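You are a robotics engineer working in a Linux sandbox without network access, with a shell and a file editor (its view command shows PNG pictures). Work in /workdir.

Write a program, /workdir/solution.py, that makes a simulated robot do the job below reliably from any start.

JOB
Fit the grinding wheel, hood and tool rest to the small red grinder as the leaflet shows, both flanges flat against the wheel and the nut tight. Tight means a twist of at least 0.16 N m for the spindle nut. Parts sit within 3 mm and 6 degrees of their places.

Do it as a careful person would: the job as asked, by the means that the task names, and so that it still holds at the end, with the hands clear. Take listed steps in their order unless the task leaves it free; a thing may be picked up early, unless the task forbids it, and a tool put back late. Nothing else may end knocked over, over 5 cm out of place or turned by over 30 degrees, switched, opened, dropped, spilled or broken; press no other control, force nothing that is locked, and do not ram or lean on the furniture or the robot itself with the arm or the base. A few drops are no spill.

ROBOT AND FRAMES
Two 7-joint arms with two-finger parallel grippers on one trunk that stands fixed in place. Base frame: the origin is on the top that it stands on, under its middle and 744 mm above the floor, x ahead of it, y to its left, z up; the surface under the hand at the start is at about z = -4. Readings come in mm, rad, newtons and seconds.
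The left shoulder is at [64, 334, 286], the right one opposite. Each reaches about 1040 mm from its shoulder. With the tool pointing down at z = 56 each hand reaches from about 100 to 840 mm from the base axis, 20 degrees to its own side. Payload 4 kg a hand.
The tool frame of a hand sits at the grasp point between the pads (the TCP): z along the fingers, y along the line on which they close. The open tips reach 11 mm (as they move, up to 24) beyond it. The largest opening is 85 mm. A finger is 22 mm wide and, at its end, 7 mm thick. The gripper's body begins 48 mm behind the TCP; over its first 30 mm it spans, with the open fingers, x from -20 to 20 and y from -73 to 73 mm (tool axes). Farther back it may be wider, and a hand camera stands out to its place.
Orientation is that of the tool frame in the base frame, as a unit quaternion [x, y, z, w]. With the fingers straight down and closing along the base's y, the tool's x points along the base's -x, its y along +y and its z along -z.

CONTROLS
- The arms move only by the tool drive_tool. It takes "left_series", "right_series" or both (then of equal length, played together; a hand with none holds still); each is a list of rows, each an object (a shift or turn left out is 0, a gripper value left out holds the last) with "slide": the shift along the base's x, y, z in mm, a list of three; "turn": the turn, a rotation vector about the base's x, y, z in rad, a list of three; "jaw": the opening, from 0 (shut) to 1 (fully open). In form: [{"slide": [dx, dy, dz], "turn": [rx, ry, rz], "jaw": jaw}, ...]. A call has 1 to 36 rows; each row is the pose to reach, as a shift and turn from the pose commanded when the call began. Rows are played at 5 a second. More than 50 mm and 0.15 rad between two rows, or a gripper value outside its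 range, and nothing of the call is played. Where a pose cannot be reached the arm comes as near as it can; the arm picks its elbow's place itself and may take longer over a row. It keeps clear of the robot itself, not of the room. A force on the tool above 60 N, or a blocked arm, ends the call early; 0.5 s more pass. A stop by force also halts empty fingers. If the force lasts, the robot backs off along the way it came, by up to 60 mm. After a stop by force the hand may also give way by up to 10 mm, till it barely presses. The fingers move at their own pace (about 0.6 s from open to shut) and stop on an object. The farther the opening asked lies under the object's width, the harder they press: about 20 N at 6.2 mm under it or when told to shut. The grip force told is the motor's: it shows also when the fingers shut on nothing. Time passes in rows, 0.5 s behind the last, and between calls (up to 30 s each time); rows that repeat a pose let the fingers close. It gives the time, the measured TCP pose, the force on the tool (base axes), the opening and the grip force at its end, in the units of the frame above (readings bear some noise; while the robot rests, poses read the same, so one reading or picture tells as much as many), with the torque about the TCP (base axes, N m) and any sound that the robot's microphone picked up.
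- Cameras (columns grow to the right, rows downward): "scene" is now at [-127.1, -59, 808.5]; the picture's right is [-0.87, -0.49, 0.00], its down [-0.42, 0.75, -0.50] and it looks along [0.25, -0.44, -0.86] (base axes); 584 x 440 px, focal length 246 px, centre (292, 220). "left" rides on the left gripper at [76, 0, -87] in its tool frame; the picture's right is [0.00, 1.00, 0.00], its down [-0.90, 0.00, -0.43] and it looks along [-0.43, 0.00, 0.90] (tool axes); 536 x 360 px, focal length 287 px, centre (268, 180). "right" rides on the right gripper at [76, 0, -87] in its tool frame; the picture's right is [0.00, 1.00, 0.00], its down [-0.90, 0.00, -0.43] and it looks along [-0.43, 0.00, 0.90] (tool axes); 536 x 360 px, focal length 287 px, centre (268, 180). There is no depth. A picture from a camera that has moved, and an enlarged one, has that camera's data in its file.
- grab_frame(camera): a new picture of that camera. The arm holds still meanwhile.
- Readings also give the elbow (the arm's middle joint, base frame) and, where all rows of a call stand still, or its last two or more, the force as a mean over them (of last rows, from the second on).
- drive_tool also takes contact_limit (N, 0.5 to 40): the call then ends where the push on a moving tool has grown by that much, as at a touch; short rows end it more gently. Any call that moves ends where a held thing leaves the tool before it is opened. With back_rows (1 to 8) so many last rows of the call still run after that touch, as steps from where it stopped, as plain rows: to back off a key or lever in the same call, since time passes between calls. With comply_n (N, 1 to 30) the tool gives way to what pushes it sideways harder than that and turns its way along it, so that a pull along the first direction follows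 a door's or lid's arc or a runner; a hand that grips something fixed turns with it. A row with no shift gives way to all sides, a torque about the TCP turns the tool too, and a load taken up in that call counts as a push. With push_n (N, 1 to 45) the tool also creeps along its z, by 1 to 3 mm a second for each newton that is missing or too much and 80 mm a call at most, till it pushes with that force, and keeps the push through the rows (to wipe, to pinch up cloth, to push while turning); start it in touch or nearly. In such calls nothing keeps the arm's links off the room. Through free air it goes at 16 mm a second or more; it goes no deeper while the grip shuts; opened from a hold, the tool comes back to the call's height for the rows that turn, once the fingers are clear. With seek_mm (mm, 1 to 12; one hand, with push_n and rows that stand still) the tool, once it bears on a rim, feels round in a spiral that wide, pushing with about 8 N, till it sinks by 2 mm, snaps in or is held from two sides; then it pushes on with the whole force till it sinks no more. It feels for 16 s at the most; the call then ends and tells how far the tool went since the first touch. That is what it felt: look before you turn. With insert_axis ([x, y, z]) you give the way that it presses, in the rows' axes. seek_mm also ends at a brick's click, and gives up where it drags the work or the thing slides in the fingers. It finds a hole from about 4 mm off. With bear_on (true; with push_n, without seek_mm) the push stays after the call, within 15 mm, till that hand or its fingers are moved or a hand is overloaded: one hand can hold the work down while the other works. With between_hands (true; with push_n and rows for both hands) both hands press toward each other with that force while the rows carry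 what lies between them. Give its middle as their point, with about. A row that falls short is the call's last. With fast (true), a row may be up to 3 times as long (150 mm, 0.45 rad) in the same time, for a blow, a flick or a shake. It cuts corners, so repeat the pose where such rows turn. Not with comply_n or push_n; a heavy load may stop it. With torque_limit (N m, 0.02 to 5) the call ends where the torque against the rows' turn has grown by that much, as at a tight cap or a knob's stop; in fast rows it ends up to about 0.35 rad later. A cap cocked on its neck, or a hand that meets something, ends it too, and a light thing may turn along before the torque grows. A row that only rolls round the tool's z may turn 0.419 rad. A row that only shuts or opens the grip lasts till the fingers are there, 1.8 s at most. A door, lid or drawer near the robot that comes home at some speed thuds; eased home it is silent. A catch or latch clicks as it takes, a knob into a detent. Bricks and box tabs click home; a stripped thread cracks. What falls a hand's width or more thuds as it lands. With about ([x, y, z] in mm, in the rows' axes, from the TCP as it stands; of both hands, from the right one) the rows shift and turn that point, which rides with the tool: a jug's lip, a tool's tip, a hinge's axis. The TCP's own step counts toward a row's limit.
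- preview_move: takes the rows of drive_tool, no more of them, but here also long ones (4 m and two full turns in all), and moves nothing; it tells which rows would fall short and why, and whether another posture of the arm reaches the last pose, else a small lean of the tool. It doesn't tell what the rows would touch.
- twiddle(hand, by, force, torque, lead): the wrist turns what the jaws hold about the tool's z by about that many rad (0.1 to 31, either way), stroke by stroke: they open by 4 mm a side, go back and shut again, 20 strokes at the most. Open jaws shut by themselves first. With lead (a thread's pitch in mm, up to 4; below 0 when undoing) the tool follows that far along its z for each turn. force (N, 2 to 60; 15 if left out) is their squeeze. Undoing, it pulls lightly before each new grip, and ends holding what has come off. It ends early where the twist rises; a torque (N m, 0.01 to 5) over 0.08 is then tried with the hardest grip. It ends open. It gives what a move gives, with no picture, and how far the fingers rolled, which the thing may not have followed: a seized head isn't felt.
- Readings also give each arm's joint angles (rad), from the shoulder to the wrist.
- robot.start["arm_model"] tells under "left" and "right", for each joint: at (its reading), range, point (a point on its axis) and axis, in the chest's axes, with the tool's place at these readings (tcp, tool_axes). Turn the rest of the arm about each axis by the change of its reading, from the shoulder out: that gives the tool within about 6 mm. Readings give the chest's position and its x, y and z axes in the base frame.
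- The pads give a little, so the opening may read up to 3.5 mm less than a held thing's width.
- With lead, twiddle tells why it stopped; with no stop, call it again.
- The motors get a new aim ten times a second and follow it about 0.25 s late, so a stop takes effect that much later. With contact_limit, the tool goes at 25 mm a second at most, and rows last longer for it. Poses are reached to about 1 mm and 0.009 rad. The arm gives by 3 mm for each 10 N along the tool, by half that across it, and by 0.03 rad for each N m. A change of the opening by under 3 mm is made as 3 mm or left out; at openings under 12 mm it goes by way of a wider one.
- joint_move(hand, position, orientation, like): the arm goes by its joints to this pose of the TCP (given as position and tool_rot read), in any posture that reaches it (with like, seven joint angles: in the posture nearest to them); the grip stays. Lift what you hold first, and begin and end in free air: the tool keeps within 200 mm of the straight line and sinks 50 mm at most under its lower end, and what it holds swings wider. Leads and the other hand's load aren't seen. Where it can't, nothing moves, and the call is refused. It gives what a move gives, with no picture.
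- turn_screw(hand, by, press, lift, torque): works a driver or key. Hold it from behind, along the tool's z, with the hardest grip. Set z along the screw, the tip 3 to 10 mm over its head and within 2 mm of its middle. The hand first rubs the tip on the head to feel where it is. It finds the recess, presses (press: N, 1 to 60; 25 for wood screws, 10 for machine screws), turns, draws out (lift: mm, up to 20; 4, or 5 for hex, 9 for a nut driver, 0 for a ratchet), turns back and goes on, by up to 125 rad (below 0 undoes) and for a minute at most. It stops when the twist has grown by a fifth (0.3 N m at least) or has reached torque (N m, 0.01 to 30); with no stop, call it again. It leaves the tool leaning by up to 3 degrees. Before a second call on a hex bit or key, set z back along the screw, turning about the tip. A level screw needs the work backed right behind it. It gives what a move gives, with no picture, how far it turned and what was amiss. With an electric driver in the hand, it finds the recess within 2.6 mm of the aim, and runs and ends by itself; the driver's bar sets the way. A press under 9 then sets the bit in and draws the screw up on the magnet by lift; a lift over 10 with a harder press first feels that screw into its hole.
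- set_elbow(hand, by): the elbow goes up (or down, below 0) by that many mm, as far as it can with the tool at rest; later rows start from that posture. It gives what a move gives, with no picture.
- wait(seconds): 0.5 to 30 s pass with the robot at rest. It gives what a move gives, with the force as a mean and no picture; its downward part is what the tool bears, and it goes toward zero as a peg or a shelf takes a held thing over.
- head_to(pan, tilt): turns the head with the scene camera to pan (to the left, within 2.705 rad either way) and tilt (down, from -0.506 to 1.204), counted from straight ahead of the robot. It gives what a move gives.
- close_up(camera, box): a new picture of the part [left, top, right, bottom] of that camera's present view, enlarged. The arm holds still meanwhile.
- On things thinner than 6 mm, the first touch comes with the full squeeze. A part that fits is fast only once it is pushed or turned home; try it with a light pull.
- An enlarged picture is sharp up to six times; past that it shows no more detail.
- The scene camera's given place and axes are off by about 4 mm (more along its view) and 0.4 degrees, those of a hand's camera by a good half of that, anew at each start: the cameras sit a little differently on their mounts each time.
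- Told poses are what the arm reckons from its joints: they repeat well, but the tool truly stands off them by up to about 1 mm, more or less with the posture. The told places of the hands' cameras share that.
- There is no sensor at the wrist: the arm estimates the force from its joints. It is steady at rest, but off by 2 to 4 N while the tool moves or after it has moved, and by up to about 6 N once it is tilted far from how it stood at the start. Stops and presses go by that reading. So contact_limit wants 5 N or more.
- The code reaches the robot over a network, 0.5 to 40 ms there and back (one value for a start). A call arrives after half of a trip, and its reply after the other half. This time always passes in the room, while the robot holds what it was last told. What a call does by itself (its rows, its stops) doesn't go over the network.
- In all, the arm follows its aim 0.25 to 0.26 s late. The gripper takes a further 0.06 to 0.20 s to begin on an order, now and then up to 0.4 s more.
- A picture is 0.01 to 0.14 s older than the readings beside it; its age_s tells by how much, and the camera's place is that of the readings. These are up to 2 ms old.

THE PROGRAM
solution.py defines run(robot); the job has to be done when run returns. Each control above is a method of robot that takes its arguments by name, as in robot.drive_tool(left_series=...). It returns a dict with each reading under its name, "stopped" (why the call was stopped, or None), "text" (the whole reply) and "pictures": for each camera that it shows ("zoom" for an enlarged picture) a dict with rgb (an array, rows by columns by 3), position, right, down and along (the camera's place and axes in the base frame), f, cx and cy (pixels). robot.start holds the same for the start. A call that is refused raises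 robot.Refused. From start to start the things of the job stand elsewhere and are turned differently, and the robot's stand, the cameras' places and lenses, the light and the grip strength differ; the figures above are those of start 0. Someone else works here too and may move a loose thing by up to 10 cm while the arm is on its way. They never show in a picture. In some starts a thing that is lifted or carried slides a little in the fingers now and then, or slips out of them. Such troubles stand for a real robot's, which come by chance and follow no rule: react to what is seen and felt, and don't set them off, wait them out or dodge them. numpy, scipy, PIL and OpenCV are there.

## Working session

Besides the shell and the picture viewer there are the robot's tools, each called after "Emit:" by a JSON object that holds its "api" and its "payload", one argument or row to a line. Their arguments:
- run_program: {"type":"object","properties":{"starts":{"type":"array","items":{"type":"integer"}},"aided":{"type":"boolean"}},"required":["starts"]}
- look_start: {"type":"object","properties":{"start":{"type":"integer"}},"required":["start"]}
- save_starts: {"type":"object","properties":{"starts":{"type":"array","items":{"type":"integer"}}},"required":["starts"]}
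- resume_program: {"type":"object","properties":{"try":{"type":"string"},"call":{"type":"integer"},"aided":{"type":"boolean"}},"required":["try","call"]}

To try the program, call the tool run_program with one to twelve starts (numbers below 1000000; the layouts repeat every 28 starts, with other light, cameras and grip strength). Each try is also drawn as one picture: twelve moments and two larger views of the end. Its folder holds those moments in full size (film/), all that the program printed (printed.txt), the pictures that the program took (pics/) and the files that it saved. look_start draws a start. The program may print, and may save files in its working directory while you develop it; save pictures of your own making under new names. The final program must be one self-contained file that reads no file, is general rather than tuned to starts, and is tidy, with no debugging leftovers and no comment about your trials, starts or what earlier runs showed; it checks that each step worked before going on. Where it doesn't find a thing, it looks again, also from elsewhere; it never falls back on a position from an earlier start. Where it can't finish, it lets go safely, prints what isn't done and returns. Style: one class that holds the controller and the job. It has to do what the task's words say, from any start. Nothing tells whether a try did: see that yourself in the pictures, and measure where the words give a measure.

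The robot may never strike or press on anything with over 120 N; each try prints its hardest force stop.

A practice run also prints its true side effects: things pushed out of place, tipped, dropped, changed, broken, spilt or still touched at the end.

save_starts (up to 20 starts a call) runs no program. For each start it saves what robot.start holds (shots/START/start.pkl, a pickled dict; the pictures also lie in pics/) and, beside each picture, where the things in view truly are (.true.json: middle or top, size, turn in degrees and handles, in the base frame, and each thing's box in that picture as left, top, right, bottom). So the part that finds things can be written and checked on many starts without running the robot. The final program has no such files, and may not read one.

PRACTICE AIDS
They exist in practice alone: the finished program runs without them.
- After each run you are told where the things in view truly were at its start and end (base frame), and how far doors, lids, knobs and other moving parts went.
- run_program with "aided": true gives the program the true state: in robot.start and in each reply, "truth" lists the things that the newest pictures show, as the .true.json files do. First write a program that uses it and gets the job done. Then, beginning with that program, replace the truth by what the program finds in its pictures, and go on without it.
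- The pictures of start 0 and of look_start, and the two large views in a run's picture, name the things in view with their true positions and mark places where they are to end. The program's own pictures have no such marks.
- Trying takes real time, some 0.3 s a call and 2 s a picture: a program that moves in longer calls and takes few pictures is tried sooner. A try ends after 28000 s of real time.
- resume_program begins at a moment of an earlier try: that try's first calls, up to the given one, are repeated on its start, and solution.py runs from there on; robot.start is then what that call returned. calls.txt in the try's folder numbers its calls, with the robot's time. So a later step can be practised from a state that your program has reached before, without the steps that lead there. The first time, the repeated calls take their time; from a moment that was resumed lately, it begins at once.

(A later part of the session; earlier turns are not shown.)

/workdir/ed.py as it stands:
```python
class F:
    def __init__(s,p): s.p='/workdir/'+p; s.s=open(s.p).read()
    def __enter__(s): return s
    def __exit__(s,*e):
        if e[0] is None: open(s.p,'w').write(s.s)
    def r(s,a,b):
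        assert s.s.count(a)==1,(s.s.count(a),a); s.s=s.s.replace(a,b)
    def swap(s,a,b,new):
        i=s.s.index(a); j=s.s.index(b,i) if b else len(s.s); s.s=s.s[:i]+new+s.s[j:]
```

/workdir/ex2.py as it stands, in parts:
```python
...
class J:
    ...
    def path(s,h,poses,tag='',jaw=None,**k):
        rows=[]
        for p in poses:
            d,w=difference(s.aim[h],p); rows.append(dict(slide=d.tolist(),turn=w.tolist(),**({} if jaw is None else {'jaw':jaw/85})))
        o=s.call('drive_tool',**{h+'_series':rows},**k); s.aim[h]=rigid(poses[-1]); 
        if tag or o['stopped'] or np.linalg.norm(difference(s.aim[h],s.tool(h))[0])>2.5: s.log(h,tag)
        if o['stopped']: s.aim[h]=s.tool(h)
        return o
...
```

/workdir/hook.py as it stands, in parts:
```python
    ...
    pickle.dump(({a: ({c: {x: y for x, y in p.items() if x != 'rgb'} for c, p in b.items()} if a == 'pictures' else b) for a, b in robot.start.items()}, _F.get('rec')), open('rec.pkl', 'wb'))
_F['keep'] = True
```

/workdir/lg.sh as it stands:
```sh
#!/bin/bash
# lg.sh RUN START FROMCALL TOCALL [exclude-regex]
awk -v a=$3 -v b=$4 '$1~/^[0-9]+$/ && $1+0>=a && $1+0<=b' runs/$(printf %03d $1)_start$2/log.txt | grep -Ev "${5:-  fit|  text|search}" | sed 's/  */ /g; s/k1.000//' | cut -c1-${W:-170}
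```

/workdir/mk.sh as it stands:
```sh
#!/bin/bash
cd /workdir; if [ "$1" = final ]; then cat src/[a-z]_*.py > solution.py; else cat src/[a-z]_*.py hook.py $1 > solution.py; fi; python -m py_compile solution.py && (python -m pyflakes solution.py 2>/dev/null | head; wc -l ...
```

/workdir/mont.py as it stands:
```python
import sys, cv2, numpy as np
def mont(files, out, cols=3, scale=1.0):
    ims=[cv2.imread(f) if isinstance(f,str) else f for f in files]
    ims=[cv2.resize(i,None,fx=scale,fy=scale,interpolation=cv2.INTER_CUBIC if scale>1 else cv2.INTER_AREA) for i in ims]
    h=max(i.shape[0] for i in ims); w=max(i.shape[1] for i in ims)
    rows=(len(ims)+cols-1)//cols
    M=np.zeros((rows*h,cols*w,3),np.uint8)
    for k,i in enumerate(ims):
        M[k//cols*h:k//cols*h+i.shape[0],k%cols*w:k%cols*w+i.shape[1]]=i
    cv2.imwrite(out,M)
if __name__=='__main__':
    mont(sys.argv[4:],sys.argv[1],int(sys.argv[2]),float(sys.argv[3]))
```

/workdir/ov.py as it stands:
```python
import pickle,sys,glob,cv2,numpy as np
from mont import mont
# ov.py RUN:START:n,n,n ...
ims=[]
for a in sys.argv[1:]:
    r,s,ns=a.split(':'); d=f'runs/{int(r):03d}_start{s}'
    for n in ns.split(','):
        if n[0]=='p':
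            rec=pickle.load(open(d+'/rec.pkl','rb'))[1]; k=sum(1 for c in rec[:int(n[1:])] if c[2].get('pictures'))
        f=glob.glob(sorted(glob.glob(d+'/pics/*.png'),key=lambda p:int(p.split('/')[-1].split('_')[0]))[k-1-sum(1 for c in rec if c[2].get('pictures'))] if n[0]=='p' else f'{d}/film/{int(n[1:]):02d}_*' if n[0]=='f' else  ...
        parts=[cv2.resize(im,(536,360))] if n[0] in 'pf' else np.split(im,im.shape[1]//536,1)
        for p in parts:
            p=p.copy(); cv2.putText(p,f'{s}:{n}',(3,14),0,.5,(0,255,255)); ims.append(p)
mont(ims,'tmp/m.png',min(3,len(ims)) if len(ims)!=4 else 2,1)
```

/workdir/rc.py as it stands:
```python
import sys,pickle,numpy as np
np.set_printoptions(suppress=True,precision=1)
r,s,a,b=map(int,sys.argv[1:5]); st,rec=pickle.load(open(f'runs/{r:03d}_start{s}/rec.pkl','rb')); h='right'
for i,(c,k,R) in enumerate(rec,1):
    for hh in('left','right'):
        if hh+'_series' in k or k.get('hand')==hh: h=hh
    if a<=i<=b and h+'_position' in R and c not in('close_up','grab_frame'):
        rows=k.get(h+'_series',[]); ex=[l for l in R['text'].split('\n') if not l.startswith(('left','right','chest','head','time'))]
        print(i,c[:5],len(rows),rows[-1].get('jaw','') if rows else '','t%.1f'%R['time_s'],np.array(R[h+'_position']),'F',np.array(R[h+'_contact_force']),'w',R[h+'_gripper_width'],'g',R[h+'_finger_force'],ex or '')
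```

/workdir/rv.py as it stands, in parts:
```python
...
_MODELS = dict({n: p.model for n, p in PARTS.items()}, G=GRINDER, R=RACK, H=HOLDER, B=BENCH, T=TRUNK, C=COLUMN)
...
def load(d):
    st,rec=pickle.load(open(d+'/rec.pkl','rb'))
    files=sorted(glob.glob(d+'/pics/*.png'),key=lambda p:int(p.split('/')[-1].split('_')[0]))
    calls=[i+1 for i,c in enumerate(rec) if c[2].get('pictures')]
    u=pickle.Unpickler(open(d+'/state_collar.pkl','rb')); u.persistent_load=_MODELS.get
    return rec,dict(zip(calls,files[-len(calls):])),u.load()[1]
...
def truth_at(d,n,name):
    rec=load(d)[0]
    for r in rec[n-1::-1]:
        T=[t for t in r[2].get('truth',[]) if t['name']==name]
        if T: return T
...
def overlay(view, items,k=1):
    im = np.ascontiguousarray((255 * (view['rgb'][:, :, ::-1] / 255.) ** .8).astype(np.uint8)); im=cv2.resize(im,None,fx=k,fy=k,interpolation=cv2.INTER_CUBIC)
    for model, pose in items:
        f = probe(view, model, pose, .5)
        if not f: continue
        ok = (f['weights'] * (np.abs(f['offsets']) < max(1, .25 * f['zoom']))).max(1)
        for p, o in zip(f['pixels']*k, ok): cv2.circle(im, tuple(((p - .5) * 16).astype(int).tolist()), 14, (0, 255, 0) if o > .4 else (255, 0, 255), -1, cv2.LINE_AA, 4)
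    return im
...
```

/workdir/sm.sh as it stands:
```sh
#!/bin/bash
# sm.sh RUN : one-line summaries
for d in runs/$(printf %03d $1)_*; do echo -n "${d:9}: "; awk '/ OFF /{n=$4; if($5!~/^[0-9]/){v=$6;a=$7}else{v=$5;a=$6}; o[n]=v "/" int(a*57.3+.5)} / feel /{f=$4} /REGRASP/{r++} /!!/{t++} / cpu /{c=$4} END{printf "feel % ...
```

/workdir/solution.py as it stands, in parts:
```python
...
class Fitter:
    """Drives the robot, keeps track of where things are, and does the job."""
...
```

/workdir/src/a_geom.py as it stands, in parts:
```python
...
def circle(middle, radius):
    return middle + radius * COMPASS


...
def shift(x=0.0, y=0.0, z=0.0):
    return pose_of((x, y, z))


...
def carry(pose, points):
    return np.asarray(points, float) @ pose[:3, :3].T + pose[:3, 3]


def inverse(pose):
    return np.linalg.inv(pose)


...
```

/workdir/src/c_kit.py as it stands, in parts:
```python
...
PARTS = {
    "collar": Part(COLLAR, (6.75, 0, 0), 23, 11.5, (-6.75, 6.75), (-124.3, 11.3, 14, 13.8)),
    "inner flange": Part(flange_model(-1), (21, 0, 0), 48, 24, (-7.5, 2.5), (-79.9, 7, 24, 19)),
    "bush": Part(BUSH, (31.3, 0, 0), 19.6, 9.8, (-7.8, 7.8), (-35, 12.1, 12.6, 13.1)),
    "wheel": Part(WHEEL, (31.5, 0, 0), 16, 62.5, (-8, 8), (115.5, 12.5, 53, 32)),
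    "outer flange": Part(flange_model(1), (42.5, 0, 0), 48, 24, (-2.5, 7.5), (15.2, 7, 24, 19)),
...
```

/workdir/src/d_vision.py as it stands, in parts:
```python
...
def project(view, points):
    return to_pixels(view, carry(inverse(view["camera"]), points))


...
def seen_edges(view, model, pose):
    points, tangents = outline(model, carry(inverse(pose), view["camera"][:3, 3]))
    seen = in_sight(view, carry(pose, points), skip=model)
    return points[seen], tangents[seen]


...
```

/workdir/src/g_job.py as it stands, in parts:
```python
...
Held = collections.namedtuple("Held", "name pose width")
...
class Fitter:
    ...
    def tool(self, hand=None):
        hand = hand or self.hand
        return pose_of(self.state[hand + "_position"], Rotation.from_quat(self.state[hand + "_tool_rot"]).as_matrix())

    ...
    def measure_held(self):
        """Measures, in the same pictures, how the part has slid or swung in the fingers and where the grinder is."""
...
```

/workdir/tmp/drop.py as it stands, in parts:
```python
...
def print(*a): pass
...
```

Emit:
{"api": "run_program", "payload": {
  "starts": [15,16,17,18,19,20],
  "aided": true
}}

```text
start 15: the program ran to its end; ended at 744 s after 508 calls; force stops 0; side effects: none; picture: runs/029_start15/film.png
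truly, at the start (base frame, mm): spacer collar middle [113.0, -633.0, 14.0], turned -34.0 degrees; wheel flange middle [91.0, -667.0, 25.0], turned 146.0 degrees; reducing bush middle [65.0, -705.0, 12.0], turned -34.0 degrees; grinding wheel middle [-15.0, -824.0, 62.0], turned -34.0 degrees; wheel flange middle [37.0, -746.0, 25.0], turned -34.0 degrees; tool rest middle [397.0, -311.0, 21.0], turned -119.0 degrees; wheel hood middle [152.0, -121.0, 62.0], turned -84.0 degrees; spindle nut middle [14.0, -780.0, 19.0], turned -34.0 degrees; burnt clutch shoe middle [319.0, -36.0, 4.0], turned -87.0 degrees; burnt clutch shoe middle [325.0, 38.0, 10.0], turned -4.0 degrees; wheel rack middle [47.0, -732.0, 9.0], turned -124.0 degrees; relined clutch shoe middle [331.0, 112.0, 3.0], turned -107.0 degrees; peg holder middle [216.0, -168.0, 10.0], turned -84.0 degrees; relined clutch shoe middle [175.0, -27.0, 3.0], turned -98.0 degrees; relined clutch shoe middle [180.0, 48.0, 3.0], turned -89.0 degrees; knurled nut middle [346.0, 183.0, -1.0], turned -94.0 degrees
truly, at the end (base frame, mm): spacer collar middle [177.0, -540.0, 89.0], turned -4.0 degrees; wheel flange middle [176.0, -551.0, 89.0], turned 176.0 degrees; grinding wheel middle [175.0, -563.0, 88.0], turned -4.0 degrees; tool rest middle [97.0, -558.0, 65.0], turned -94.0 degrees; wheel hood middle [195.0, -565.0, 96.0], turned -94.0 degrees; spindle nut middle [173.0, -587.0, 89.0], turned -4.0 degrees; leaflet middle [466.0, -688.0, 128.0], turned -88.0 degrees; wheel rack middle [47.0, -732.0, 9.0], turned -124.0 degrees
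the tool rest is off its seat

start 16: the program ran to its end; ended at 802 s after 502 calls; force stops 0; side effects: none; picture: runs/029_start16/film.png
truly, at the start (base frame, mm): spacer collar middle [438.0, -104.0, 17.0], turned -28.0 degrees; wheel flange middle [419.0, -139.0, 29.0], turned 152.0 degrees; reducing bush middle [398.0, -178.0, 16.0], turned -28.0 degrees; grinding wheel middle [332.0, -303.0, 65.0], turned -28.0 degrees; wheel flange middle [375.0, -222.0, 29.0], turned -28.0 degrees; tool rest middle [338.0, 352.0, 34.0], turned -18.0 degrees; wheel hood middle [252.0, 396.0, 65.0], turned -87.0 degrees; spindle nut middle [356.0, -257.0, 22.0], turned -28.0 degrees; wheel rack middle [383.0, -207.0, 12.0], turned -118.0 degrees; leaflet middle [619.0, 64.0, 129.0], turned -84.0 degrees
truly, at the end (base frame, mm): spacer collar middle [300.0, 65.0, 91.0], turned 2.0 degrees; grinding wheel middle [301.0, 42.0, 90.0], turned -178.0 degrees; wheel flange middle [301.0, 30.0, 91.0], turned 2.0 degrees; tool rest middle [224.0, 40.0, 67.0], turned -88.0 degrees; wheel hood middle [320.0, 44.0, 100.0], turned -88.0 degrees; spindle nut middle [301.0, 18.0, 91.0], turned 2.0 degrees; wheel rack middle [383.0, -207.0, 12.0], turned -118.0 degrees; leaflet middle [619.0, 64.0, 129.0], turned -84.0 degrees; peg holder middle [312.0, 348.0, 13.0], turned -87.0 degrees

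start 17: the program ran to its end; ended at 736 s after 473 calls; force stops 0; side effects: none; picture: runs/029_start17/film.png
truly, at the start (base frame, mm): spacer collar middle [234.0, 40.0, 15.0], turned -32.0 degrees; wheel flange middle [211.0, 5.0, 27.0], turned 148.0 degrees; grinding wheel middle [107.0, -159.0, 65.0], turned -32.0 degrees; wheel flange middle [158.0, -78.0, 27.0], turned -32.0 degrees; tool rest middle [518.0, 294.0, 23.0], turned -59.0 degrees; wheel hood middle [413.0, 545.0, 65.0], turned -117.0 degrees; spindle nut middle [136.0, -113.0, 20.0], turned -32.0 degrees; leaflet middle [457.0, -86.0, 131.0], turned -131.0 degrees; peg holder middle [442.0, 470.0, 11.0], turned -117.0 degrees; wheel rack middle [168.0, -63.0, 10.0], turned -122.0 degrees
truly, at the end (base frame, mm): spacer collar middle [263.0, 186.0, 92.0], turned -42.0 degrees; grinding wheel middle [246.0, 168.0, 91.0], turned -42.0 degrees; wheel flange middle [238.0, 158.0, 92.0], turned -42.0 degrees; tool rest middle [186.0, 221.0, 67.0], turned -131.0 degrees; wheel hood middle [262.0, 154.0, 99.0], turned -132.0 degrees; spindle nut middle [230.0, 149.0, 92.0], turned 138.0 degrees; wheel rack middle [168.0, -63.0, 10.0], turned -122.0 degrees; leaflet middle [457.0, -86.0, 131.0], turned -131.0 degrees
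the nut has slipped
the nut has slipped

start 18: the program ran to its end; ended at 725 s after 476 calls; force stops 0; side effects: none; picture: runs/029_start18/film.png
truly, at the start (base frame, mm): wheel flange middle [211.0, 13.0, 30.0], turned -177.0 degrees; reducing bush middle [214.0, -33.0, 17.0], turned 3.0 degrees; grinding wheel middle [222.0, -178.0, 67.0], turned 3.0 degrees; wheel flange middle [217.0, -84.0, 30.0], turned 3.0 degrees; tool rest middle [328.0, 469.0, 26.0], turned -129.0 degrees; wheel hood middle [132.0, 542.0, 67.0], turned -104.0 degrees; spindle nut middle [219.0, -125.0, 23.0], turned 3.0 degrees; leaflet middle [493.0, 175.0, 131.0], turned -97.0 degrees; wheel rack middle [216.0, -67.0, 13.0], turned -87.0 degrees; burnt clutch shoe middle [367.0, 656.0, 8.0], turned -87.0 degrees; burnt clutch shoe middle [373.0, 730.0, 14.0], turned -4.0 degrees
truly, at the end (base frame, mm): spacer collar middle [230.0, 150.0, 94.0], turned -4.0 degrees; grinding wheel middle [228.0, 126.0, 93.0], turned -4.0 degrees; wheel flange middle [227.0, 113.0, 94.0], turned -4.0 degrees; tool rest middle [149.0, 132.0, 70.0], turned -94.0 degrees; wheel hood middle [248.0, 125.0, 101.0], turned -94.0 degrees; spindle nut middle [226.0, 102.0, 95.0], turned -4.0 degrees; leaflet middle [493.0, 175.0, 131.0], turned -97.0 degrees; wheel rack middle [216.0, -67.0, 13.0], turned -87.0 degrees

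start 19: the program ran to its end; ended at 862 s after 566 calls; force stops 0; side effects: none; picture: runs/029_start19/film.png
truly, at the start (base frame, mm): spacer collar middle [172.0, -552.0, 12.0], turned 7.0 degrees; wheel flange middle [177.0, -592.0, 23.0], turned -173.0 degrees; reducing bush middle [182.0, -637.0, 10.0], turned 7.0 degrees; grinding wheel middle [198.0, -777.0, 60.0], turned 7.0 degrees; wheel flange middle [188.0, -686.0, 23.0], turned 7.0 degrees; tool rest middle [215.0, -265.0, 29.0], turned -79.0 degrees; wheel hood middle [145.0, -230.0, 59.0], turned -67.0 degrees; spindle nut middle [192.0, -725.0, 17.0], turned 7.0 degrees; burnt clutch shoe middle [395.0, -14.0, 1.0], turned -79.0 degrees; burnt clutch shoe middle [391.0, 61.0, 1.0], turned -86.0 degrees; relined clutch shoe middle [387.0, 134.0, 1.0], turned -99.0 degrees; relined clutch shoe middle [252.0, -24.0, 1.0], turned -90.0 degrees; wheel rack middle [186.0, -669.0, 7.0], turned -83.0 degrees; relined clutch shoe middle [246.0, 50.0, 1.0], turned -81.0 degrees
truly, at the end (base frame, mm): spacer collar middle [324.0, -531.0, 86.0], turned 4.0 degrees; grinding wheel middle [325.0, -555.0, 85.0], turned -177.0 degrees; wheel flange middle [326.0, -567.0, 86.0], turned 3.0 degrees; tool rest middle [248.0, -560.0, 62.0], turned -86.0 degrees; wheel hood middle [345.0, -552.0, 93.0], turned -86.0 degrees; spindle nut middle [327.0, -578.0, 86.0], turned 4.0 degrees; leaflet middle [583.0, -544.0, 128.0], turned -89.0 degrees; wheel rack middle [186.0, -669.0, 7.0], turned -83.0 degrees; peg holder middle [219.0, -255.0, 8.0], turned -67.0 degrees
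the wheel has slipped
the tool rest is off its seat

start 20: the program ran to its end; ended at 934 s after 627 calls; force stops 0; side effects: none; picture: runs/029_start20/film.png
truly, at the start (base frame, mm): spacer collar middle [555.0, -459.0, 14.0], turned 46.0 degrees; wheel flange middle [584.0, -487.0, 26.0], turned -134.0 degrees; reducing bush middle [617.0, -519.0, 12.0], turned 46.0 degrees; grinding wheel middle [719.0, -619.0, 62.0], turned 46.0 degrees; wheel flange middle [653.0, -554.0, 26.0], turned 46.0 degrees; tool rest middle [369.0, -161.0, 22.0], turned -83.0 degrees; wheel hood middle [129.0, -163.0, 62.0], turned -35.0 degrees; spindle nut middle [682.0, -582.0, 19.0], turned 46.0 degrees; burnt clutch shoe middle [252.0, 70.0, 3.0], turned -45.0 degrees
truly, at the end (base frame, mm): spacer collar middle [489.0, -397.0, 89.0], turned 38.0 degrees; wheel flange middle [496.0, -406.0, 89.0], turned -142.0 degrees; grinding wheel middle [503.0, -416.0, 88.0], turned -142.0 degrees; tool rest middle [442.0, -464.0, 65.0], turned -52.0 degrees; wheel hood middle [519.0, -403.0, 95.0], turned -52.0 degrees; spindle nut middle [518.0, -434.0, 89.0], turned -142.0 degrees; wheel rack middle [641.0, -543.0, 9.0], turned -44.0 degrees; leaflet middle [772.0, -284.0, 118.0], turned -39.0 degrees
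the wheel is off its seat
the wheel is off its seat
the wheel is off its seat
the outer flange has slipped
the outer flange has slipped
```

```bash
cd /workdir && ./sm.sh 29; grep -hE "OFF tool|sight_tool" runs/029_start1[59]/log.txt | sed 's/  */ /g' | cut -c1-110; n=$(grep -m1 "PLAN wheel" runs/029_start20/log.txt | awk '{print $1}'); W=150 ./lg.sh 29 20 $((n-8)) $((n+160)) '  text|search|close_|travel|  fit|sight'
```

```text
start15: feel -0.9 inn 0.5/0 nut 0.4/1 whe 1.1/0 bus 0.6/0 hoo 1.3/3 out 1.2/1 too 0.7/1 col 0.9/1 regr 0 tr 1 cpu 80
   n42 9:48 9:42 4:52 5:9 6:48 3:70 4:15 5:6 6:28 7:33
start16: feel -1.0 inn 0.9/0 nut 0.5/0 whe 1.1/1 bus 0.8/1 hoo 2.5/5 out 1.3/0 too 1.5/2 col 0.7/1 regr 0 tr 0 cpu 61
   n49 3:41 4:4 5:1 6:18 7:32 3:29 4:20 5:0 6:33 7:21
start17: feel -0.0 inn 1.7/1 nut 0.3/1 whe 0.8/0 bus 0.9/0 hoo 2.7/3 out 0.4/0 too 1.1/4 col 1.0/1 regr 0 tr 2 cpu 62
   n35 9:-1 9:1 9:17 9:19 9:1 3:43 4:27 5:0 6:0 7:60
start18: feel -0.6 inn 0.7/0 nut 0.2/0 whe 1.1/0 bus 0.8/1 hoo 1.8/3 out 1.1/0 too 0.7/2 col 0.4/2 regr 0 tr 0 cpu 77
   n36 9:45 9:48 4:7 5:57 6:26 3:21 4:-3 5:30 6:23 7:11
start19: feel -0.7 inn 0.8/0 nut 0.3/0 whe 6.1/0 bus 3.9/1 hoo 2.4/3 out 0.5/0 too 1.0/3 col 0.2/0 regr 0 tr 2 cpu 130
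   n35 9:-12 9:4 9:-9 9:-12 9:4 3:35 4:19 5:26 6:13 7:48
start20: feel -1.2 inn 1.0/0 nut 0.3/0 whe 1.0/1 bus 1.2/0 hoo 1.2/3 out 0.6/0 too 1.0/2 col 0.7/1 regr 1 tr 5 cpu 101
   n42 9:42 9:37 4:21 5:6 6:75 3:64 4:50 5:19 6:43 7:27
 438 654 fit 77 sight_tool rest share 0.64 177 [ 398.1 -311. 45.8] y-118.9 t0.7 k0.956 f1384 
 440 656 fit 78 sight_tool rest share 0.67 193 [ 397.9 -311. 45. ] y-118.9 t0.7 k0.956 f882 
 458 686 fit 80 sight_tool rest share 0.66 135 [ 95.9 -557.6 86.5] y-93.4 t8.1 k0.956 f937 
 458 686 OFF tool rest 3.6 0.142 [-0.2 0.3 -1. ]
 485 720 fit 91 sight_tool rest share 0.84 142 [ 97.1 -558.2 89.1] y-94.1 t1.4 k0.956 f1423 
 487 721 fit 92 sight_tool rest share 0.73 142 [ 97.6 -558. 88.4] y-94.1 t1.2 k0.956 f1011 
 504 741 fit 94 sight_tool rest share 0.72 142 [ 97.3 -558.4 87.7] y-94.2 t0.9 k0.956 f1022 
 504 741 OFF tool rest 0.7 0.015 [0.1 0.9 0.2]
 447 666 fit 83 sight_tool rest share 0.82 134 [ 215.4 -264.7 51.2] y-79.5 t1.3 k0.939 f1433 
 449 667 fit 84 sight_tool rest share 0.87 142 [ 215.3 -264.8 51. ] y-79.3 t0.4 k0.939 f992 
 470 730 fit 86 sight_tool rest share 0.75 142 [ 250. -559.3 80.2] y-86.9 t4.0 k0.939 f1090 
 470 730 OFF tool rest 5.2 0.070 [-0.4 1.8 -4.2]
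 543 836 fit 121 sight_tool rest share 0.73 142 [ 249. -559.5 84.4] y-86.5 t0.5 k0.939 f1220 
 545 837 fit 122 sight_tool rest share 0.72 144 [ 249.3 -559.4 84.2] y-86.1 t0.8 k0.939 f792 
 562 858 fit 124 sight_tool rest share 0.71 148 [ 248.6 -560. 84.8] y-86.4 t2.7 k0.939 f794 
 562 858 OFF tool rest 1.0 0.046 [0.4 0.2 0.3]
 143 210 push True [ 0. -0.1 -1.3] F [ 0.7 -0.8 0. ] ERR [-0.9 2.5 -0.5] true [503.0, -416.0, 89.0] yaw 38.0 tilt 91
 148 214 OFF bush 1.2 0.008 [1.2 0.1 0.1]
 148 214 PLAN wheel right final w15 c0.0 tips [ 0. 0. 28.7] z [ 0. -0. -1.] x [0. 1. 0.] tilts 17 0
 163 234 held wheel [-1.3 0.6 54.3] ERR [-1.4 -0.9 -1.2] true [539.0, -458.0, 89.0] yaw 38.0 tilt 90 G [ 483.2 -390.9 89.6] y-51.6 t0.0 k0.955
 167 246 push True [12.6 -1.1 1.2] F [22.1 -0.9 -8.8] ERR [-1. -0.1 -2.1] true [512.0, -427.0, 93.0] yaw 37.0 tilt 86
 172 251 OFF wheel 15.7 0.013 [15.7 0.9 0.1]
 172 251 !! advance the wheel is off its seat
 186 265 note wheel [ 513. -425.9 86.5] y-52.1 t0.7 k0.955 ERR [1. 1.1 1.5] true [512.0, -427.0, 85.0] yaw 38.0 tilt 91
 186 265 PLAN wheel right final w15 c0.0 tips [ 0. 0. 28.7] z [ 0. -0. -1.] x [0. 1. 0.] tilts 1 0
 201 282 held wheel [-0.2 0.6 52.3] ERR [0.3 1. 2.3] true [537.0, -460.0, 88.0] yaw 38.0 tilt 90 G [ 483.5 -390.9 89.6] y-51.6 t0.0 k0.955
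 205 296 push True [7. 0.2 1.1] F [12.9 3.1 -5.3] ERR [0.7 1.1 1.8] true [507.0, -422.0, 89.0] yaw 37.0 tilt 88
 210 300 OFF wheel 7.6 0.024 [7.6 0.3 0.1]
 210 300 !! advance the wheel is off its seat
 228 319 note wheel [ 507.5 -420.7 89.5] y-52.4 t1.2 k0.955 ERR [0.5 0.3 1.5] true [507.0, -421.0, 88.0] yaw 38.0 tilt 91
 228 319 PLAN wheel right final w15 c0.0 tips [ 0. 0. 28.7] z [ 0. -0. -1.] x [0. 1. 0.] tilts 1 0
 243 335 held wheel [-0.4 0.2 53.4] ERR [0.6 1.4 1.9] true [537.0, -460.0, 88.0] yaw 38.0 tilt 90 G [ 483.6 -391. 89.6] y-51.6 t0.0 k0.955
 247 348 push True [6.1 0.4 1.2] F [13.1 1. -5.1] ERR [0.6 1. 1.8] true [507.0, -421.0, 89.0] yaw 38.0 tilt 88
 252 354 OFF wheel 8.4 0.024 [8.4 0.6 0.1]
 252 354 !! advance the wheel is off its seat
 270 372 note wheel [ 506.6 -419.8 88.7] y128.3 t2.3 k0.955 ERR [-0.4 1.2 0.7] true [507.0, -421.0, 88.0] yaw 39.0 tilt 92
 270 372 PLAN wheel right final w15 c0.0 tips [ 0. 0. 28.7] z [ 0. -0. -1.] x [0. 1. 0.] tilts 2 0
 286 407 held wheel [ 0.2 -0.5 54.2] ERR [-0.6 1.3 1.5] true [538.0, -459.0, 87.0] yaw -142.0 tilt 90 G [ 483.7 -391.1 89.6] y-51.6 t0.0 k0.955
 290 420 push True [-0.2 0.2 -0.4] F [ 2.2 -1.6 -3.8] ERR [-0.3 1.4 1.2] true [503.0, -416.0, 88.0] yaw -141.0 tilt 91
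 295 424 OFF wheel 1.0 0.012 [ 0.8 0.6 -0.2]
 295 424 PLAN outer flange right final w46 c1.4 tips [ 9.9 0. -5.5] z [-0.2 -0. -1. ] x [ 1. 0. -0.2] tilts 21 11
 305 437 !! take the outer flange has slipped
```

```bash
cd /workdir && for s in 15 16 17 18 19 20; do n=$(grep "PLAN hood" runs/029_start$s/log.txt | tail -1| awk '{print $1}'); W=150 ./lg.sh 29 $s $((n+12)) $((n+34)) '  text|search|close_|travel|  fit|jm|tool rest|held ' | grep -E "push|sight" | tail -2 | sed 's/y-[0-9.]* //; s/k[0-9.]* //'; done;  n=$(grep "PLAN hood" runs/029_start16/log.txt | tail -1| awk '{print $1}'); python rc.py 29 16 $((n+17)) $((n+30)) | cut -c1-150; grep "OFF hood" runs/029*/log.txt | cut -c40-
```

```text
 429 644 push True [-0.2 -0. 1.8] F [ 0.1 -3.6 16.6] ERR [1.1 1.1 3.5] true [196.0, -566.0, 97.0] yaw -94.0 tilt 2
 434 649 sight hood [ 174.2 -563.7 87.4] t2.6 ERR [ 1. -0.3 1.7] true [195.0, -565.0, 96.0] yaw -94.0 tilt 3
 470 760 push True [-1.4 -0.8 -3.8] F [-0.5 -0.9 0.6] ERR [ -1.2 -2.1 -19.6] true [326.0, 45.0, 112.0] yaw -88.0 tilt 5
 475 764 sight hood [298.4 43.2 88.1] t5.1 ERR [-0.5 0.3 -1.1] true [320.0, 44.0, 100.0] yaw -88.0 tilt 4
 438 673 push True [-0.5 0.7 -0.4] F [ 0.2 -1. 9.6] ERR [ 0.3 0.3 -0.6] true [263.0, 153.0, 102.0] yaw -132.0 tilt 1
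 443 678 sight hood [245. 169.6 88.8] t2.6 ERR [-0.3 0.6 0.3] true [262.0, 154.0, 99.0] yaw -132.0 tilt 2
 425 638 push True [ 0.3 0.8 -0.6] F [-1.5 -0.4 11.7] ERR [-0. 0.6 -0.6] true [250.0, 124.0, 104.0] yaw -94.0 tilt 0
 430 643 sight hood [227.2 126.7 91.5] t2.6 ERR [1.3 0.3 0.9] true [248.0, 125.0, 101.0] yaw -94.0 tilt 2
 432 646 push False [ 0.2 -0.2 23.2] F [-2. -2. 11.4] ERR [ 0.7 -1. 3.4] true [348.0, -552.0, 115.0] yaw -86.0 tilt 2
 438 653 push True [1.6 0.1 0.7] F [2.5 0.4 3.9] ERR [0.7 0.3 2.7] true [345.0, -552.0, 93.0] yaw -86.0 tilt 3
 595 893 push True [-0.2 0.7 0.4] F [-0.4 -2.5 8.1] ERR [-1. -0.4 2.3] true [520.0, -402.0, 97.0] yaw -52.0 tilt 0
 600 897 sight hood [ 502. -416.1 87.4] t3.1 ERR [0. 0.4 2.9] true [519.0, -403.0, 95.0] yaw -52.0 tilt 2
461 drive 2  t740.1 [384.2  45.3 152.9] F [-2.3  1.2  1. ] w 11.2 g 27.3 
462 drive 14  t743.4 [384.7  45.2 126. ] F [2.  0.6 0.4] w 11.2 g 27.0 
463 drive 3  t744.5 [384.   45.9 121.2] F [0.  0.7 1.1] w 11.2 g 26.9 
464 drive 10  t747.1 [384.4  45.9 158.4] F [-1.2  0.4 -1.4] w 11.2 g 27.5 
467 drive 3  t749.2 [388.3  46.  147.9] F [-1.6  0.   0.3] w 11.2 g 27.7 
468 drive 13  t752.2 [388.6  46.5 131.9] F [-1.1  1.3  0.8] w 11.2 g 27.9 ["stopped in row 12 (left hand): the force on the tool changed by as much as
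469 drive 3  t753.4 [389.6  46.3 131.6] F [-2.3  2.1 10.7] w 11.2 g 28.3 
470 drive 5  t759.5 [388.2  46.7 118.7] F [-0.9  0.5  0.6] w 11.2 g 28.2 ['the left tool went since the first touch: [-1.5, 0.5, -13.1]', 'stopped in 
471 drive 1  t760.2 [388.2  46.7 118.7] F [-1.2  0.7  0.4] w 11.2 g 28.1 
472 drive 1 0.24941176470588233 t761.2 [388.2  46.6 118.7] F [-0.5  0.7  0.7] w 21.6 g 0.0 
473 drive 5  t762.7 [393.2  48.6 163.8] F [-2.2  0.1 -2.2] w 21.6 g 0.0 
474 drive 1 1.0 t764.1 [393.5  48.9 163.4] F [-2.2  0.1 -1.8] w 85.1 g 0.1 
 hood 1.3 0.046 [ 0.1 -0.7 -1.5]
 hood 2.5 0.089 [-1.2 -0.5 -2.8]
 hood 2.7 0.045 [-0.3 -0.9 -3.4]
 hood 1.8 0.045 [-0.1  0.4 -2.7]
 hood 2.4 0.059 [-1.5 -0.1 -2.2]
 hood 1.2 0.054 [ 0.2  1.2 -2.2]
```

```bash
cd /workdir && W=190 ./lg.sh 29 16 436 470 '  text|search|close_|travel|jm|nut'; ls runs/029_start16 | grep slipped_hood; ls runs/029_start19 | grep slipped_hood
```

```text
 442 713 TWISTS 9:4 9:-1 9:6 9:-3 9:-1 9:-4 9:0 9:-12 9:-3 9:-2 9:-2 9:-4 9:-5 9:-2 9:1 9:-2 9:-4 9:-2 9:-1 9:-1 9:-4 9:5 9:6 9:7 9:-3 9:10 9:6 9:5 9:-5 9:-13 9:6 9:5 9:-7 9:9 9:30 5:1 9:1 9
 444 714 PLAN hood left final w11 c0.4 tips [ 0. 83.5 -3.5] z [ 0. -0. -1.] x [0. 1. 0.] tilts 2 0
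 448 720 fit 81 sight_hood share 0.88 178 [229.6 395. 54.9] y-86.7 t2.1 k0.940 f500 
 448 720 sight hood [229.6 395. 54.9] y-86.7 t2.1 k0.940 ERR [-0.9 0.3 -0.2] true [252.0, 396.0, 65.0] yaw -87.0 tilt 3
 450 722 fit 82 sight_hood share 0.81 72 [229.6 394.8 55. ] y-86.6 t2.4 k0.940 f452 
 450 722 sight hood [229.6 394.8 55. ] y-86.6 t2.4 k0.940 ERR [-0.9 0. -0. ] true [252.0, 396.0, 65.0] yaw -87.0 tilt 3
 460 738 fit 83 slipped_hood share 0.73 59 [299.8 43.4 117. ] y-88.5 t4.0 k0.954 f473 firm 0.67
 460 738 held hood [-83.1 0.3 40.9] ERR [ -0.7 -0.1 -18.2] true [323.0, 44.0, 146.0] yaw -89.0 tilt 1 G [298.3 72.1 90.9] y-88.3 t0.0 k0.940
 463 744 push False [-1.1 -0.6 -5.5] F [-0.7 0. 1.1] ERR [ -1.3 -0.6 -16.7] true [322.0, 44.0, 111.0] yaw -89.0 tilt 1
 466 747 fit 84 slipped_hood share 0.70 58 [302. 42.6 117.2] y-88.2 t6.7 k0.937 f448 firm 0.60
 466 747 held hood [-80.3 0.6 45.9] ERR [ -0.6 -0.5 -19.3] true [323.0, 44.0, 148.0] yaw -89.0 tilt 1 G [298.1 72.1 90.9] y-88.4 t0.0 k0.940
 470 760 push True [-1.4 -0.8 -3.8] F [-0.5 -0.9 0.6] ERR [ -1.2 -2.1 -19.6] true [326.0, 45.0, 112.0] yaw -88.0 tilt 5
o083_slipped_hood.jpg
o084_slipped_hood.jpg
o079_slipped_hood.jpg
o080_slipped_hood.jpg
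o081_slipped_hood.jpg
```

```bash
cd /workdir && python ev.py 29 16 | grep -i hood | head -4; python rc.py 29 16 452 458 | cut -c1-100; python ov.py 29:16:83,p459 29:19:79
```

```text
 MOVED 453 454 t727 wheel hood [252.0, 397.0, 65.0] [-3.  0. 32.] 0.0 tilt 3 hand [309. 400. 111.]
 MOVED 454 455 t728 wheel hood [249.0, 397.0, 97.0] [ 1.  0. 38.] 0.0 tilt 3 hand [310. 400. 150.]
 MOVED 455 456 t736 wheel hood [250.0, 397.0, 135.0] [ 107. -337.   10.] -1.0 tilt 1 hand [418.  62. 158.]
 MOVED 456 457 t737 wheel hood [357.0, 60.0, 145.0] [-33. -15.   1.] -1.0 tilt 1 hand [384.  46. 158.]
452 drive 2  t724.7 [311.8 400.5  79.4] F [-0.6  0.4  1.2] w 20.9 g 0.0 
453 drive 1 0.0 t725.9 [311.8 400.5  79.3] F [-0.8  0.1  1.1] w 11.2 g 28.0 
454 drive 4  t727.2 [309.4 400.3 111.4] F [-1.   0.3 -1.6] w 11.2 g 27.7 
455 drive 3  t728.5 [309.7 400.  149.6] F [-0.5  0.3 -1.4] w 11.2 g 27.4 
456 drive 36  t736.2 [417.8  62.1 157.5] F [-0.1  1.7 -0.5] w 11.2 g 28.1 
457 drive 3  t737.4 [384.   46.2 158.5] F [-0.4  1.3  0.1] w 11.2 g 28.1 
458 drive 1  t738.1 [383.8  45.8 158.7] F [0.  1.1 0. ] w 11.2 g 28.0 
```

View /workdir/tmp/m.png

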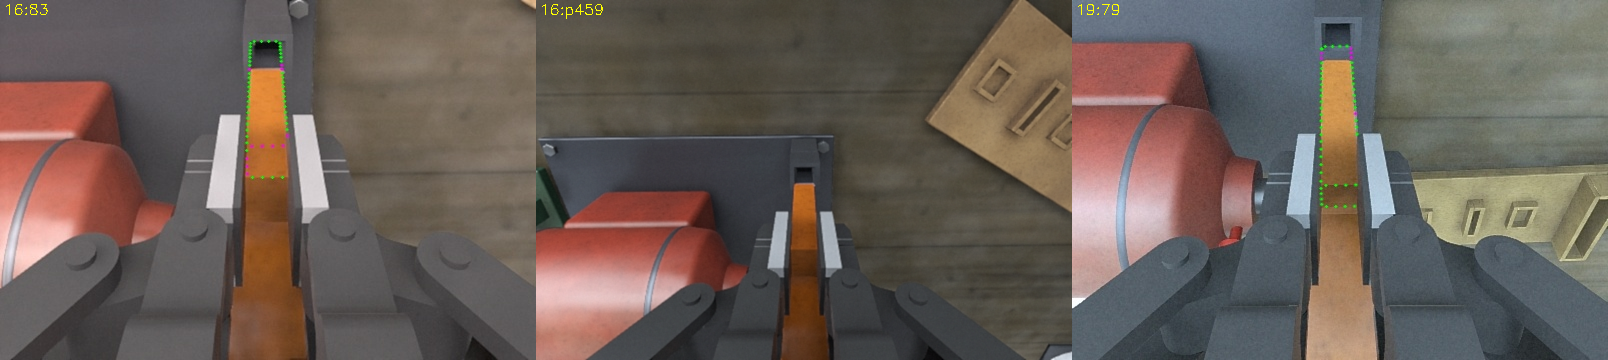

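```bash
cd /workdir && python - <<'E'
from ed import F
with F('hook.py') as f:
    f.r("_fp0 = Fitter.fit_part\n","""def _case(name):
    f = getattr(Fitter, name)
    def g(self, *a, **k):
        d = {k: (dict(v) if isinstance(v, dict) else v) for k, v in vars(self).items() if k not in ('robot', 'bare')}; d['held'] = d['held'] and tuple(d['held']); d['state'].pop('pictures', 0)
        _F.setdefault('cases', []).append((name, len(_F['rec']), d, a)); return f(self, *a, **k)
    setattr(Fitter, name, g)
for _n in ('measure_held', 'off_seat', 'plan'): _case(_n)
_fp0 = Fitter.fit_part
""")
    f.r("    if _F.get('views'):\n        with open('views.pkl', 'wb') as f:","    if _F.get('cases'):\n        with open('cases.pkl', 'wb') as f:")
    f.r("p.dump(_F['views'])","p.dump(_F['cases'])")
E
sed -i "s/^_F\['keep'\] = True//" tmp/drop.py
./mk.sh; cat > replay.py <<'E'
import sys,os,shutil
from rv import load,pickle,cv2,glob,np
d=os.path.abspath(sys.argv[1]); rec,files,S=load(d); st=pickle.load(open(d+'/rec.pkl','rb'))[0]
for c,p in st['pictures'].items(): p['rgb']=cv2.imread(f'{d}/pics/000_{c}.png')[:,:,::-1] if os.path.exists(f'{d}/pics/000_{c}.png') else np.zeros((440,584,3) if c=='scene' else (360,536,3),np.uint8)
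class Robot:
    class Refused(Exception): pass
    start=st; n=0
    def __getattr__(s,name):
        def f(**k):
            c,kk,R=rec[s.n]
            if c!=name:
                if name=='joint_move': raise s.Refused()
                raise RuntimeError('diverged %d'%s.n)
            s.n+=1; R=dict(R)
            if R.get('pictures'): R['pictures']={a:dict(p,rgb=cv2.imread(files[s.n])[:,:,::-1]) for a,p in R['pictures'].items()}
            return R
        return f
src=open('/workdir/solution.py').read(); w='/tmp/rp'+d[-8:]; os.makedirs(w,exist_ok=True); os.chdir(w); G={'__name__':'x'}; exec(src,G); r=Robot(); G['print']=lambda *a:0; G['run'](r); print(d[-11:],r.n,len(rec)); shutil.copy('cases.pkl',d)
E
export OMP_NUM_THREADS=1; ls -d runs/029* | xargs -P2 -n1 python replay.py
```

```text
1734 solution.py
029_start16 502 502
029_start15 508 508
029_start17 473 473
029_start18 476 476
029_start19 566 566
029_start20 627 627
```

```bash
cd /workdir && cat >> rv.py <<'E'
NM={'collar': 'spacer collar', 'inner flange': 'wheel flange', 'outer flange': 'wheel flange', 'bush': 'reducing bush', 'wheel': 'grinding wheel', 'nut': 'spindle nut', 'hood': 'wheel hood', 'tool rest': 'tool rest'}
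MID = {'inner flange': (-2.5, 0, 0), 'outer flange': (2.5, 0, 0), 'hood': (0, 23.3, 9.7), 'tool rest': (0, 0, -24.1)}
def err(d,n,name,pose):
    mid=carry(pose,MID.get(name,(0,0,0))); t=min(truth_at(d,n,NM[name]),key=lambda t:np.linalg.norm(mid-t['centre']))
    return mid-t['centre'],t
def cases(pat,kind):
    for d in sorted(glob.glob(pat)):
        if not os.path.exists(d+'/cases.pkl'): continue
        u=pickle.Unpickler(open(d+'/cases.pkl','rb')); u.persistent_load=_MODELS.get; rec,files,_=load(d)
        st=pickle.load(open(d+'/rec.pkl','rb'))[0]
        for c,p in st['pictures'].items(): p['rgb']=np.zeros((360,536,3),np.uint8)
        for k,n,S,a in u.load():
            if k!=kind: continue
            def make(n=n,S=S,rec=rec,files=files,st=st):
                f=Fitter.__new__(Fitter); vars(f).update({k:(dict(v) if isinstance(v,dict) else v) for k,v in S.items()}); f.held=f.held and Held(*f.held); f.n=n
                f.robot=type('R',(),{'start':st}); f.bare=load(d)[2]['bare']
                def call(control,**k):
                    f.n+=1; return {'pictures':{a:dict(p,rgb=cv2.imread(files[f.n])[:,:,::-1]) for a,p in rec[f.n-1][2]['pictures'].items()}}
                f.call=call; return f
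            yield d,n,make,a
E
cat > mh.py <<'E'
from rv import *
import sys
rng=np.random.default_rng(0); R={}
for d,n,make,a in cases(sys.argv[1],'measure_held'):
    f=make(); name=f.held.name
    if len(sys.argv)>2 and name[:3] not in sys.argv[2]: continue
    e0=err(d,n,name,f.tool()@f.held.pose)[0]
    if e0[2]<-4: continue
    for up in (0,rng.uniform(3,8),rng.uniform(8,18)):
        if up+e0[2]>24: continue
        f=make(); f.held=f.held._replace(pose=inverse(f.tool())@shift(z=up)@f.tool()@f.held.pose); f.remeasure_grinder=lambda v:0
        try: f.measure_held(); e=err(d,n,name,f.tool()@f.held.pose)[0]
        except Trouble as t: e=np.full(3,99.)
        R.setdefault((name,up>0),[]).append((np.linalg.norm(e-(e0 if np.linalg.norm(e0)<2.5 else 0)),d[14:],n))
for name in PARTS:
    if (name,False) in R: print(name[:6],*('| %d med %.1f '%(len(R[name,u]),np.median([r[0] for r in R[name,u]]))+' '.join('%.1f(%s:%d)'%r for r in sorted(R[name,u])[::-1][:3]) for u in (False,True)))
E
time python mh.py 'runs/029*'
```

```text
collar | 6 med 0.3 0.8(16:94) 0.4(17:92) 0.3(18:114) | 12 med 0.5 0.9(16:94) 0.8(16:94) 0.7(15:92)
inner  | 6 med 0.4 2.8(20:114) 0.7(19:116) 0.4(18:137) | 12 med 0.7 2.6(20:114) 2.6(20:114) 0.8(17:115)
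bush | 6 med 0.4 1.0(15:138) 0.7(17:138) 0.4(18:160) | 12 med 0.4 1.0(15:138) 1.0(15:138) 0.9(17:138)
wheel | 9 med 1.3 2.5(20:199) 2.4(20:241) 2.1(20:284) | 18 med 1.2 3.3(20:241) 3.0(20:241) 2.6(20:199)
outer  | 6 med 0.8 2.6(18:208) 1.1(19:213) 0.9(20:351) | 12 med 0.9 2.4(18:208) 2.4(18:208) 1.0(19:213)
nut | 6 med 0.4 3.4(20:374) 0.6(17:242) 0.4(19:236) | 12 med 0.6 3.2(20:374) 3.2(20:374) 1.0(17:242)
hood | 7 med 2.9 19.0(16:458) 4.4(15:424) 4.3(19:421) | 14 med 3.4 19.8(16:458) 5.6(19:421) 4.5(18:420)
tool r | 10 med 1.3 9.1(19:459) 3.5(20:613) 2.4(18:446) | 19 med 1.4 11.0(19:459) 8.7(18:452) 3.5(18:446)
real	1m18.525s
user	1m18.083s
sys	0m0.596s
```

```bash
cd /workdir && cat > tmp/e.py <<'E'
from rv import *
want={'19:459','18:446','20:613','15:424','20:374','20:241'}
ims=[]
for d,n,make,a in cases('runs/029*','measure_held'):
    if '%s:%d'%(d[14:],n) in want:
        f=make(); name=f.held.name; p0=f.tool()@f.held.pose; V=[]; f.remeasure_grinder=V.append; f.measure_held(); p=f.tool()@f.held.pose; z=V[0][1]; z['screens'].pop()
        im=overlay(z,[(PARTS[name].model,p)]); 
        for q in project(z,carry(p0,seen_edges(z,PARTS[name].model,p0)[0])): cv2.circle(im,tuple(q.astype(int).tolist()),0,(0,255,255),-1)
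        print(d[14:],n,err(d,n,name,p0)[0],err(d,n,name,p)[0],err(d,n,name,p)[1]['tilt']); ims.append(im)
mont(ims,'tmp/m.png',3,1)
E
python - < tmp/e.py
```

```text
15 424 [ 0.88 -0.    6.16] [0.81 0.86 4.25] 4
18 446 [ 0.24 -0.39 -0.24] [ 2.52 -0.32 -0.81] 1
19 459 [4.66 0.72 8.05] [ 3.98  0.67 -8.18] 8
20 241 [0.48 1.54 1.92] [0.64 1.36 1.92] 90
20 374 [-1.98  2.38 -1.09] [-2.11  2.41 -1.02] 90
20 613 [-2.34 -1.08  0.22] [-2.23 -1.09 -2.46] 1
```

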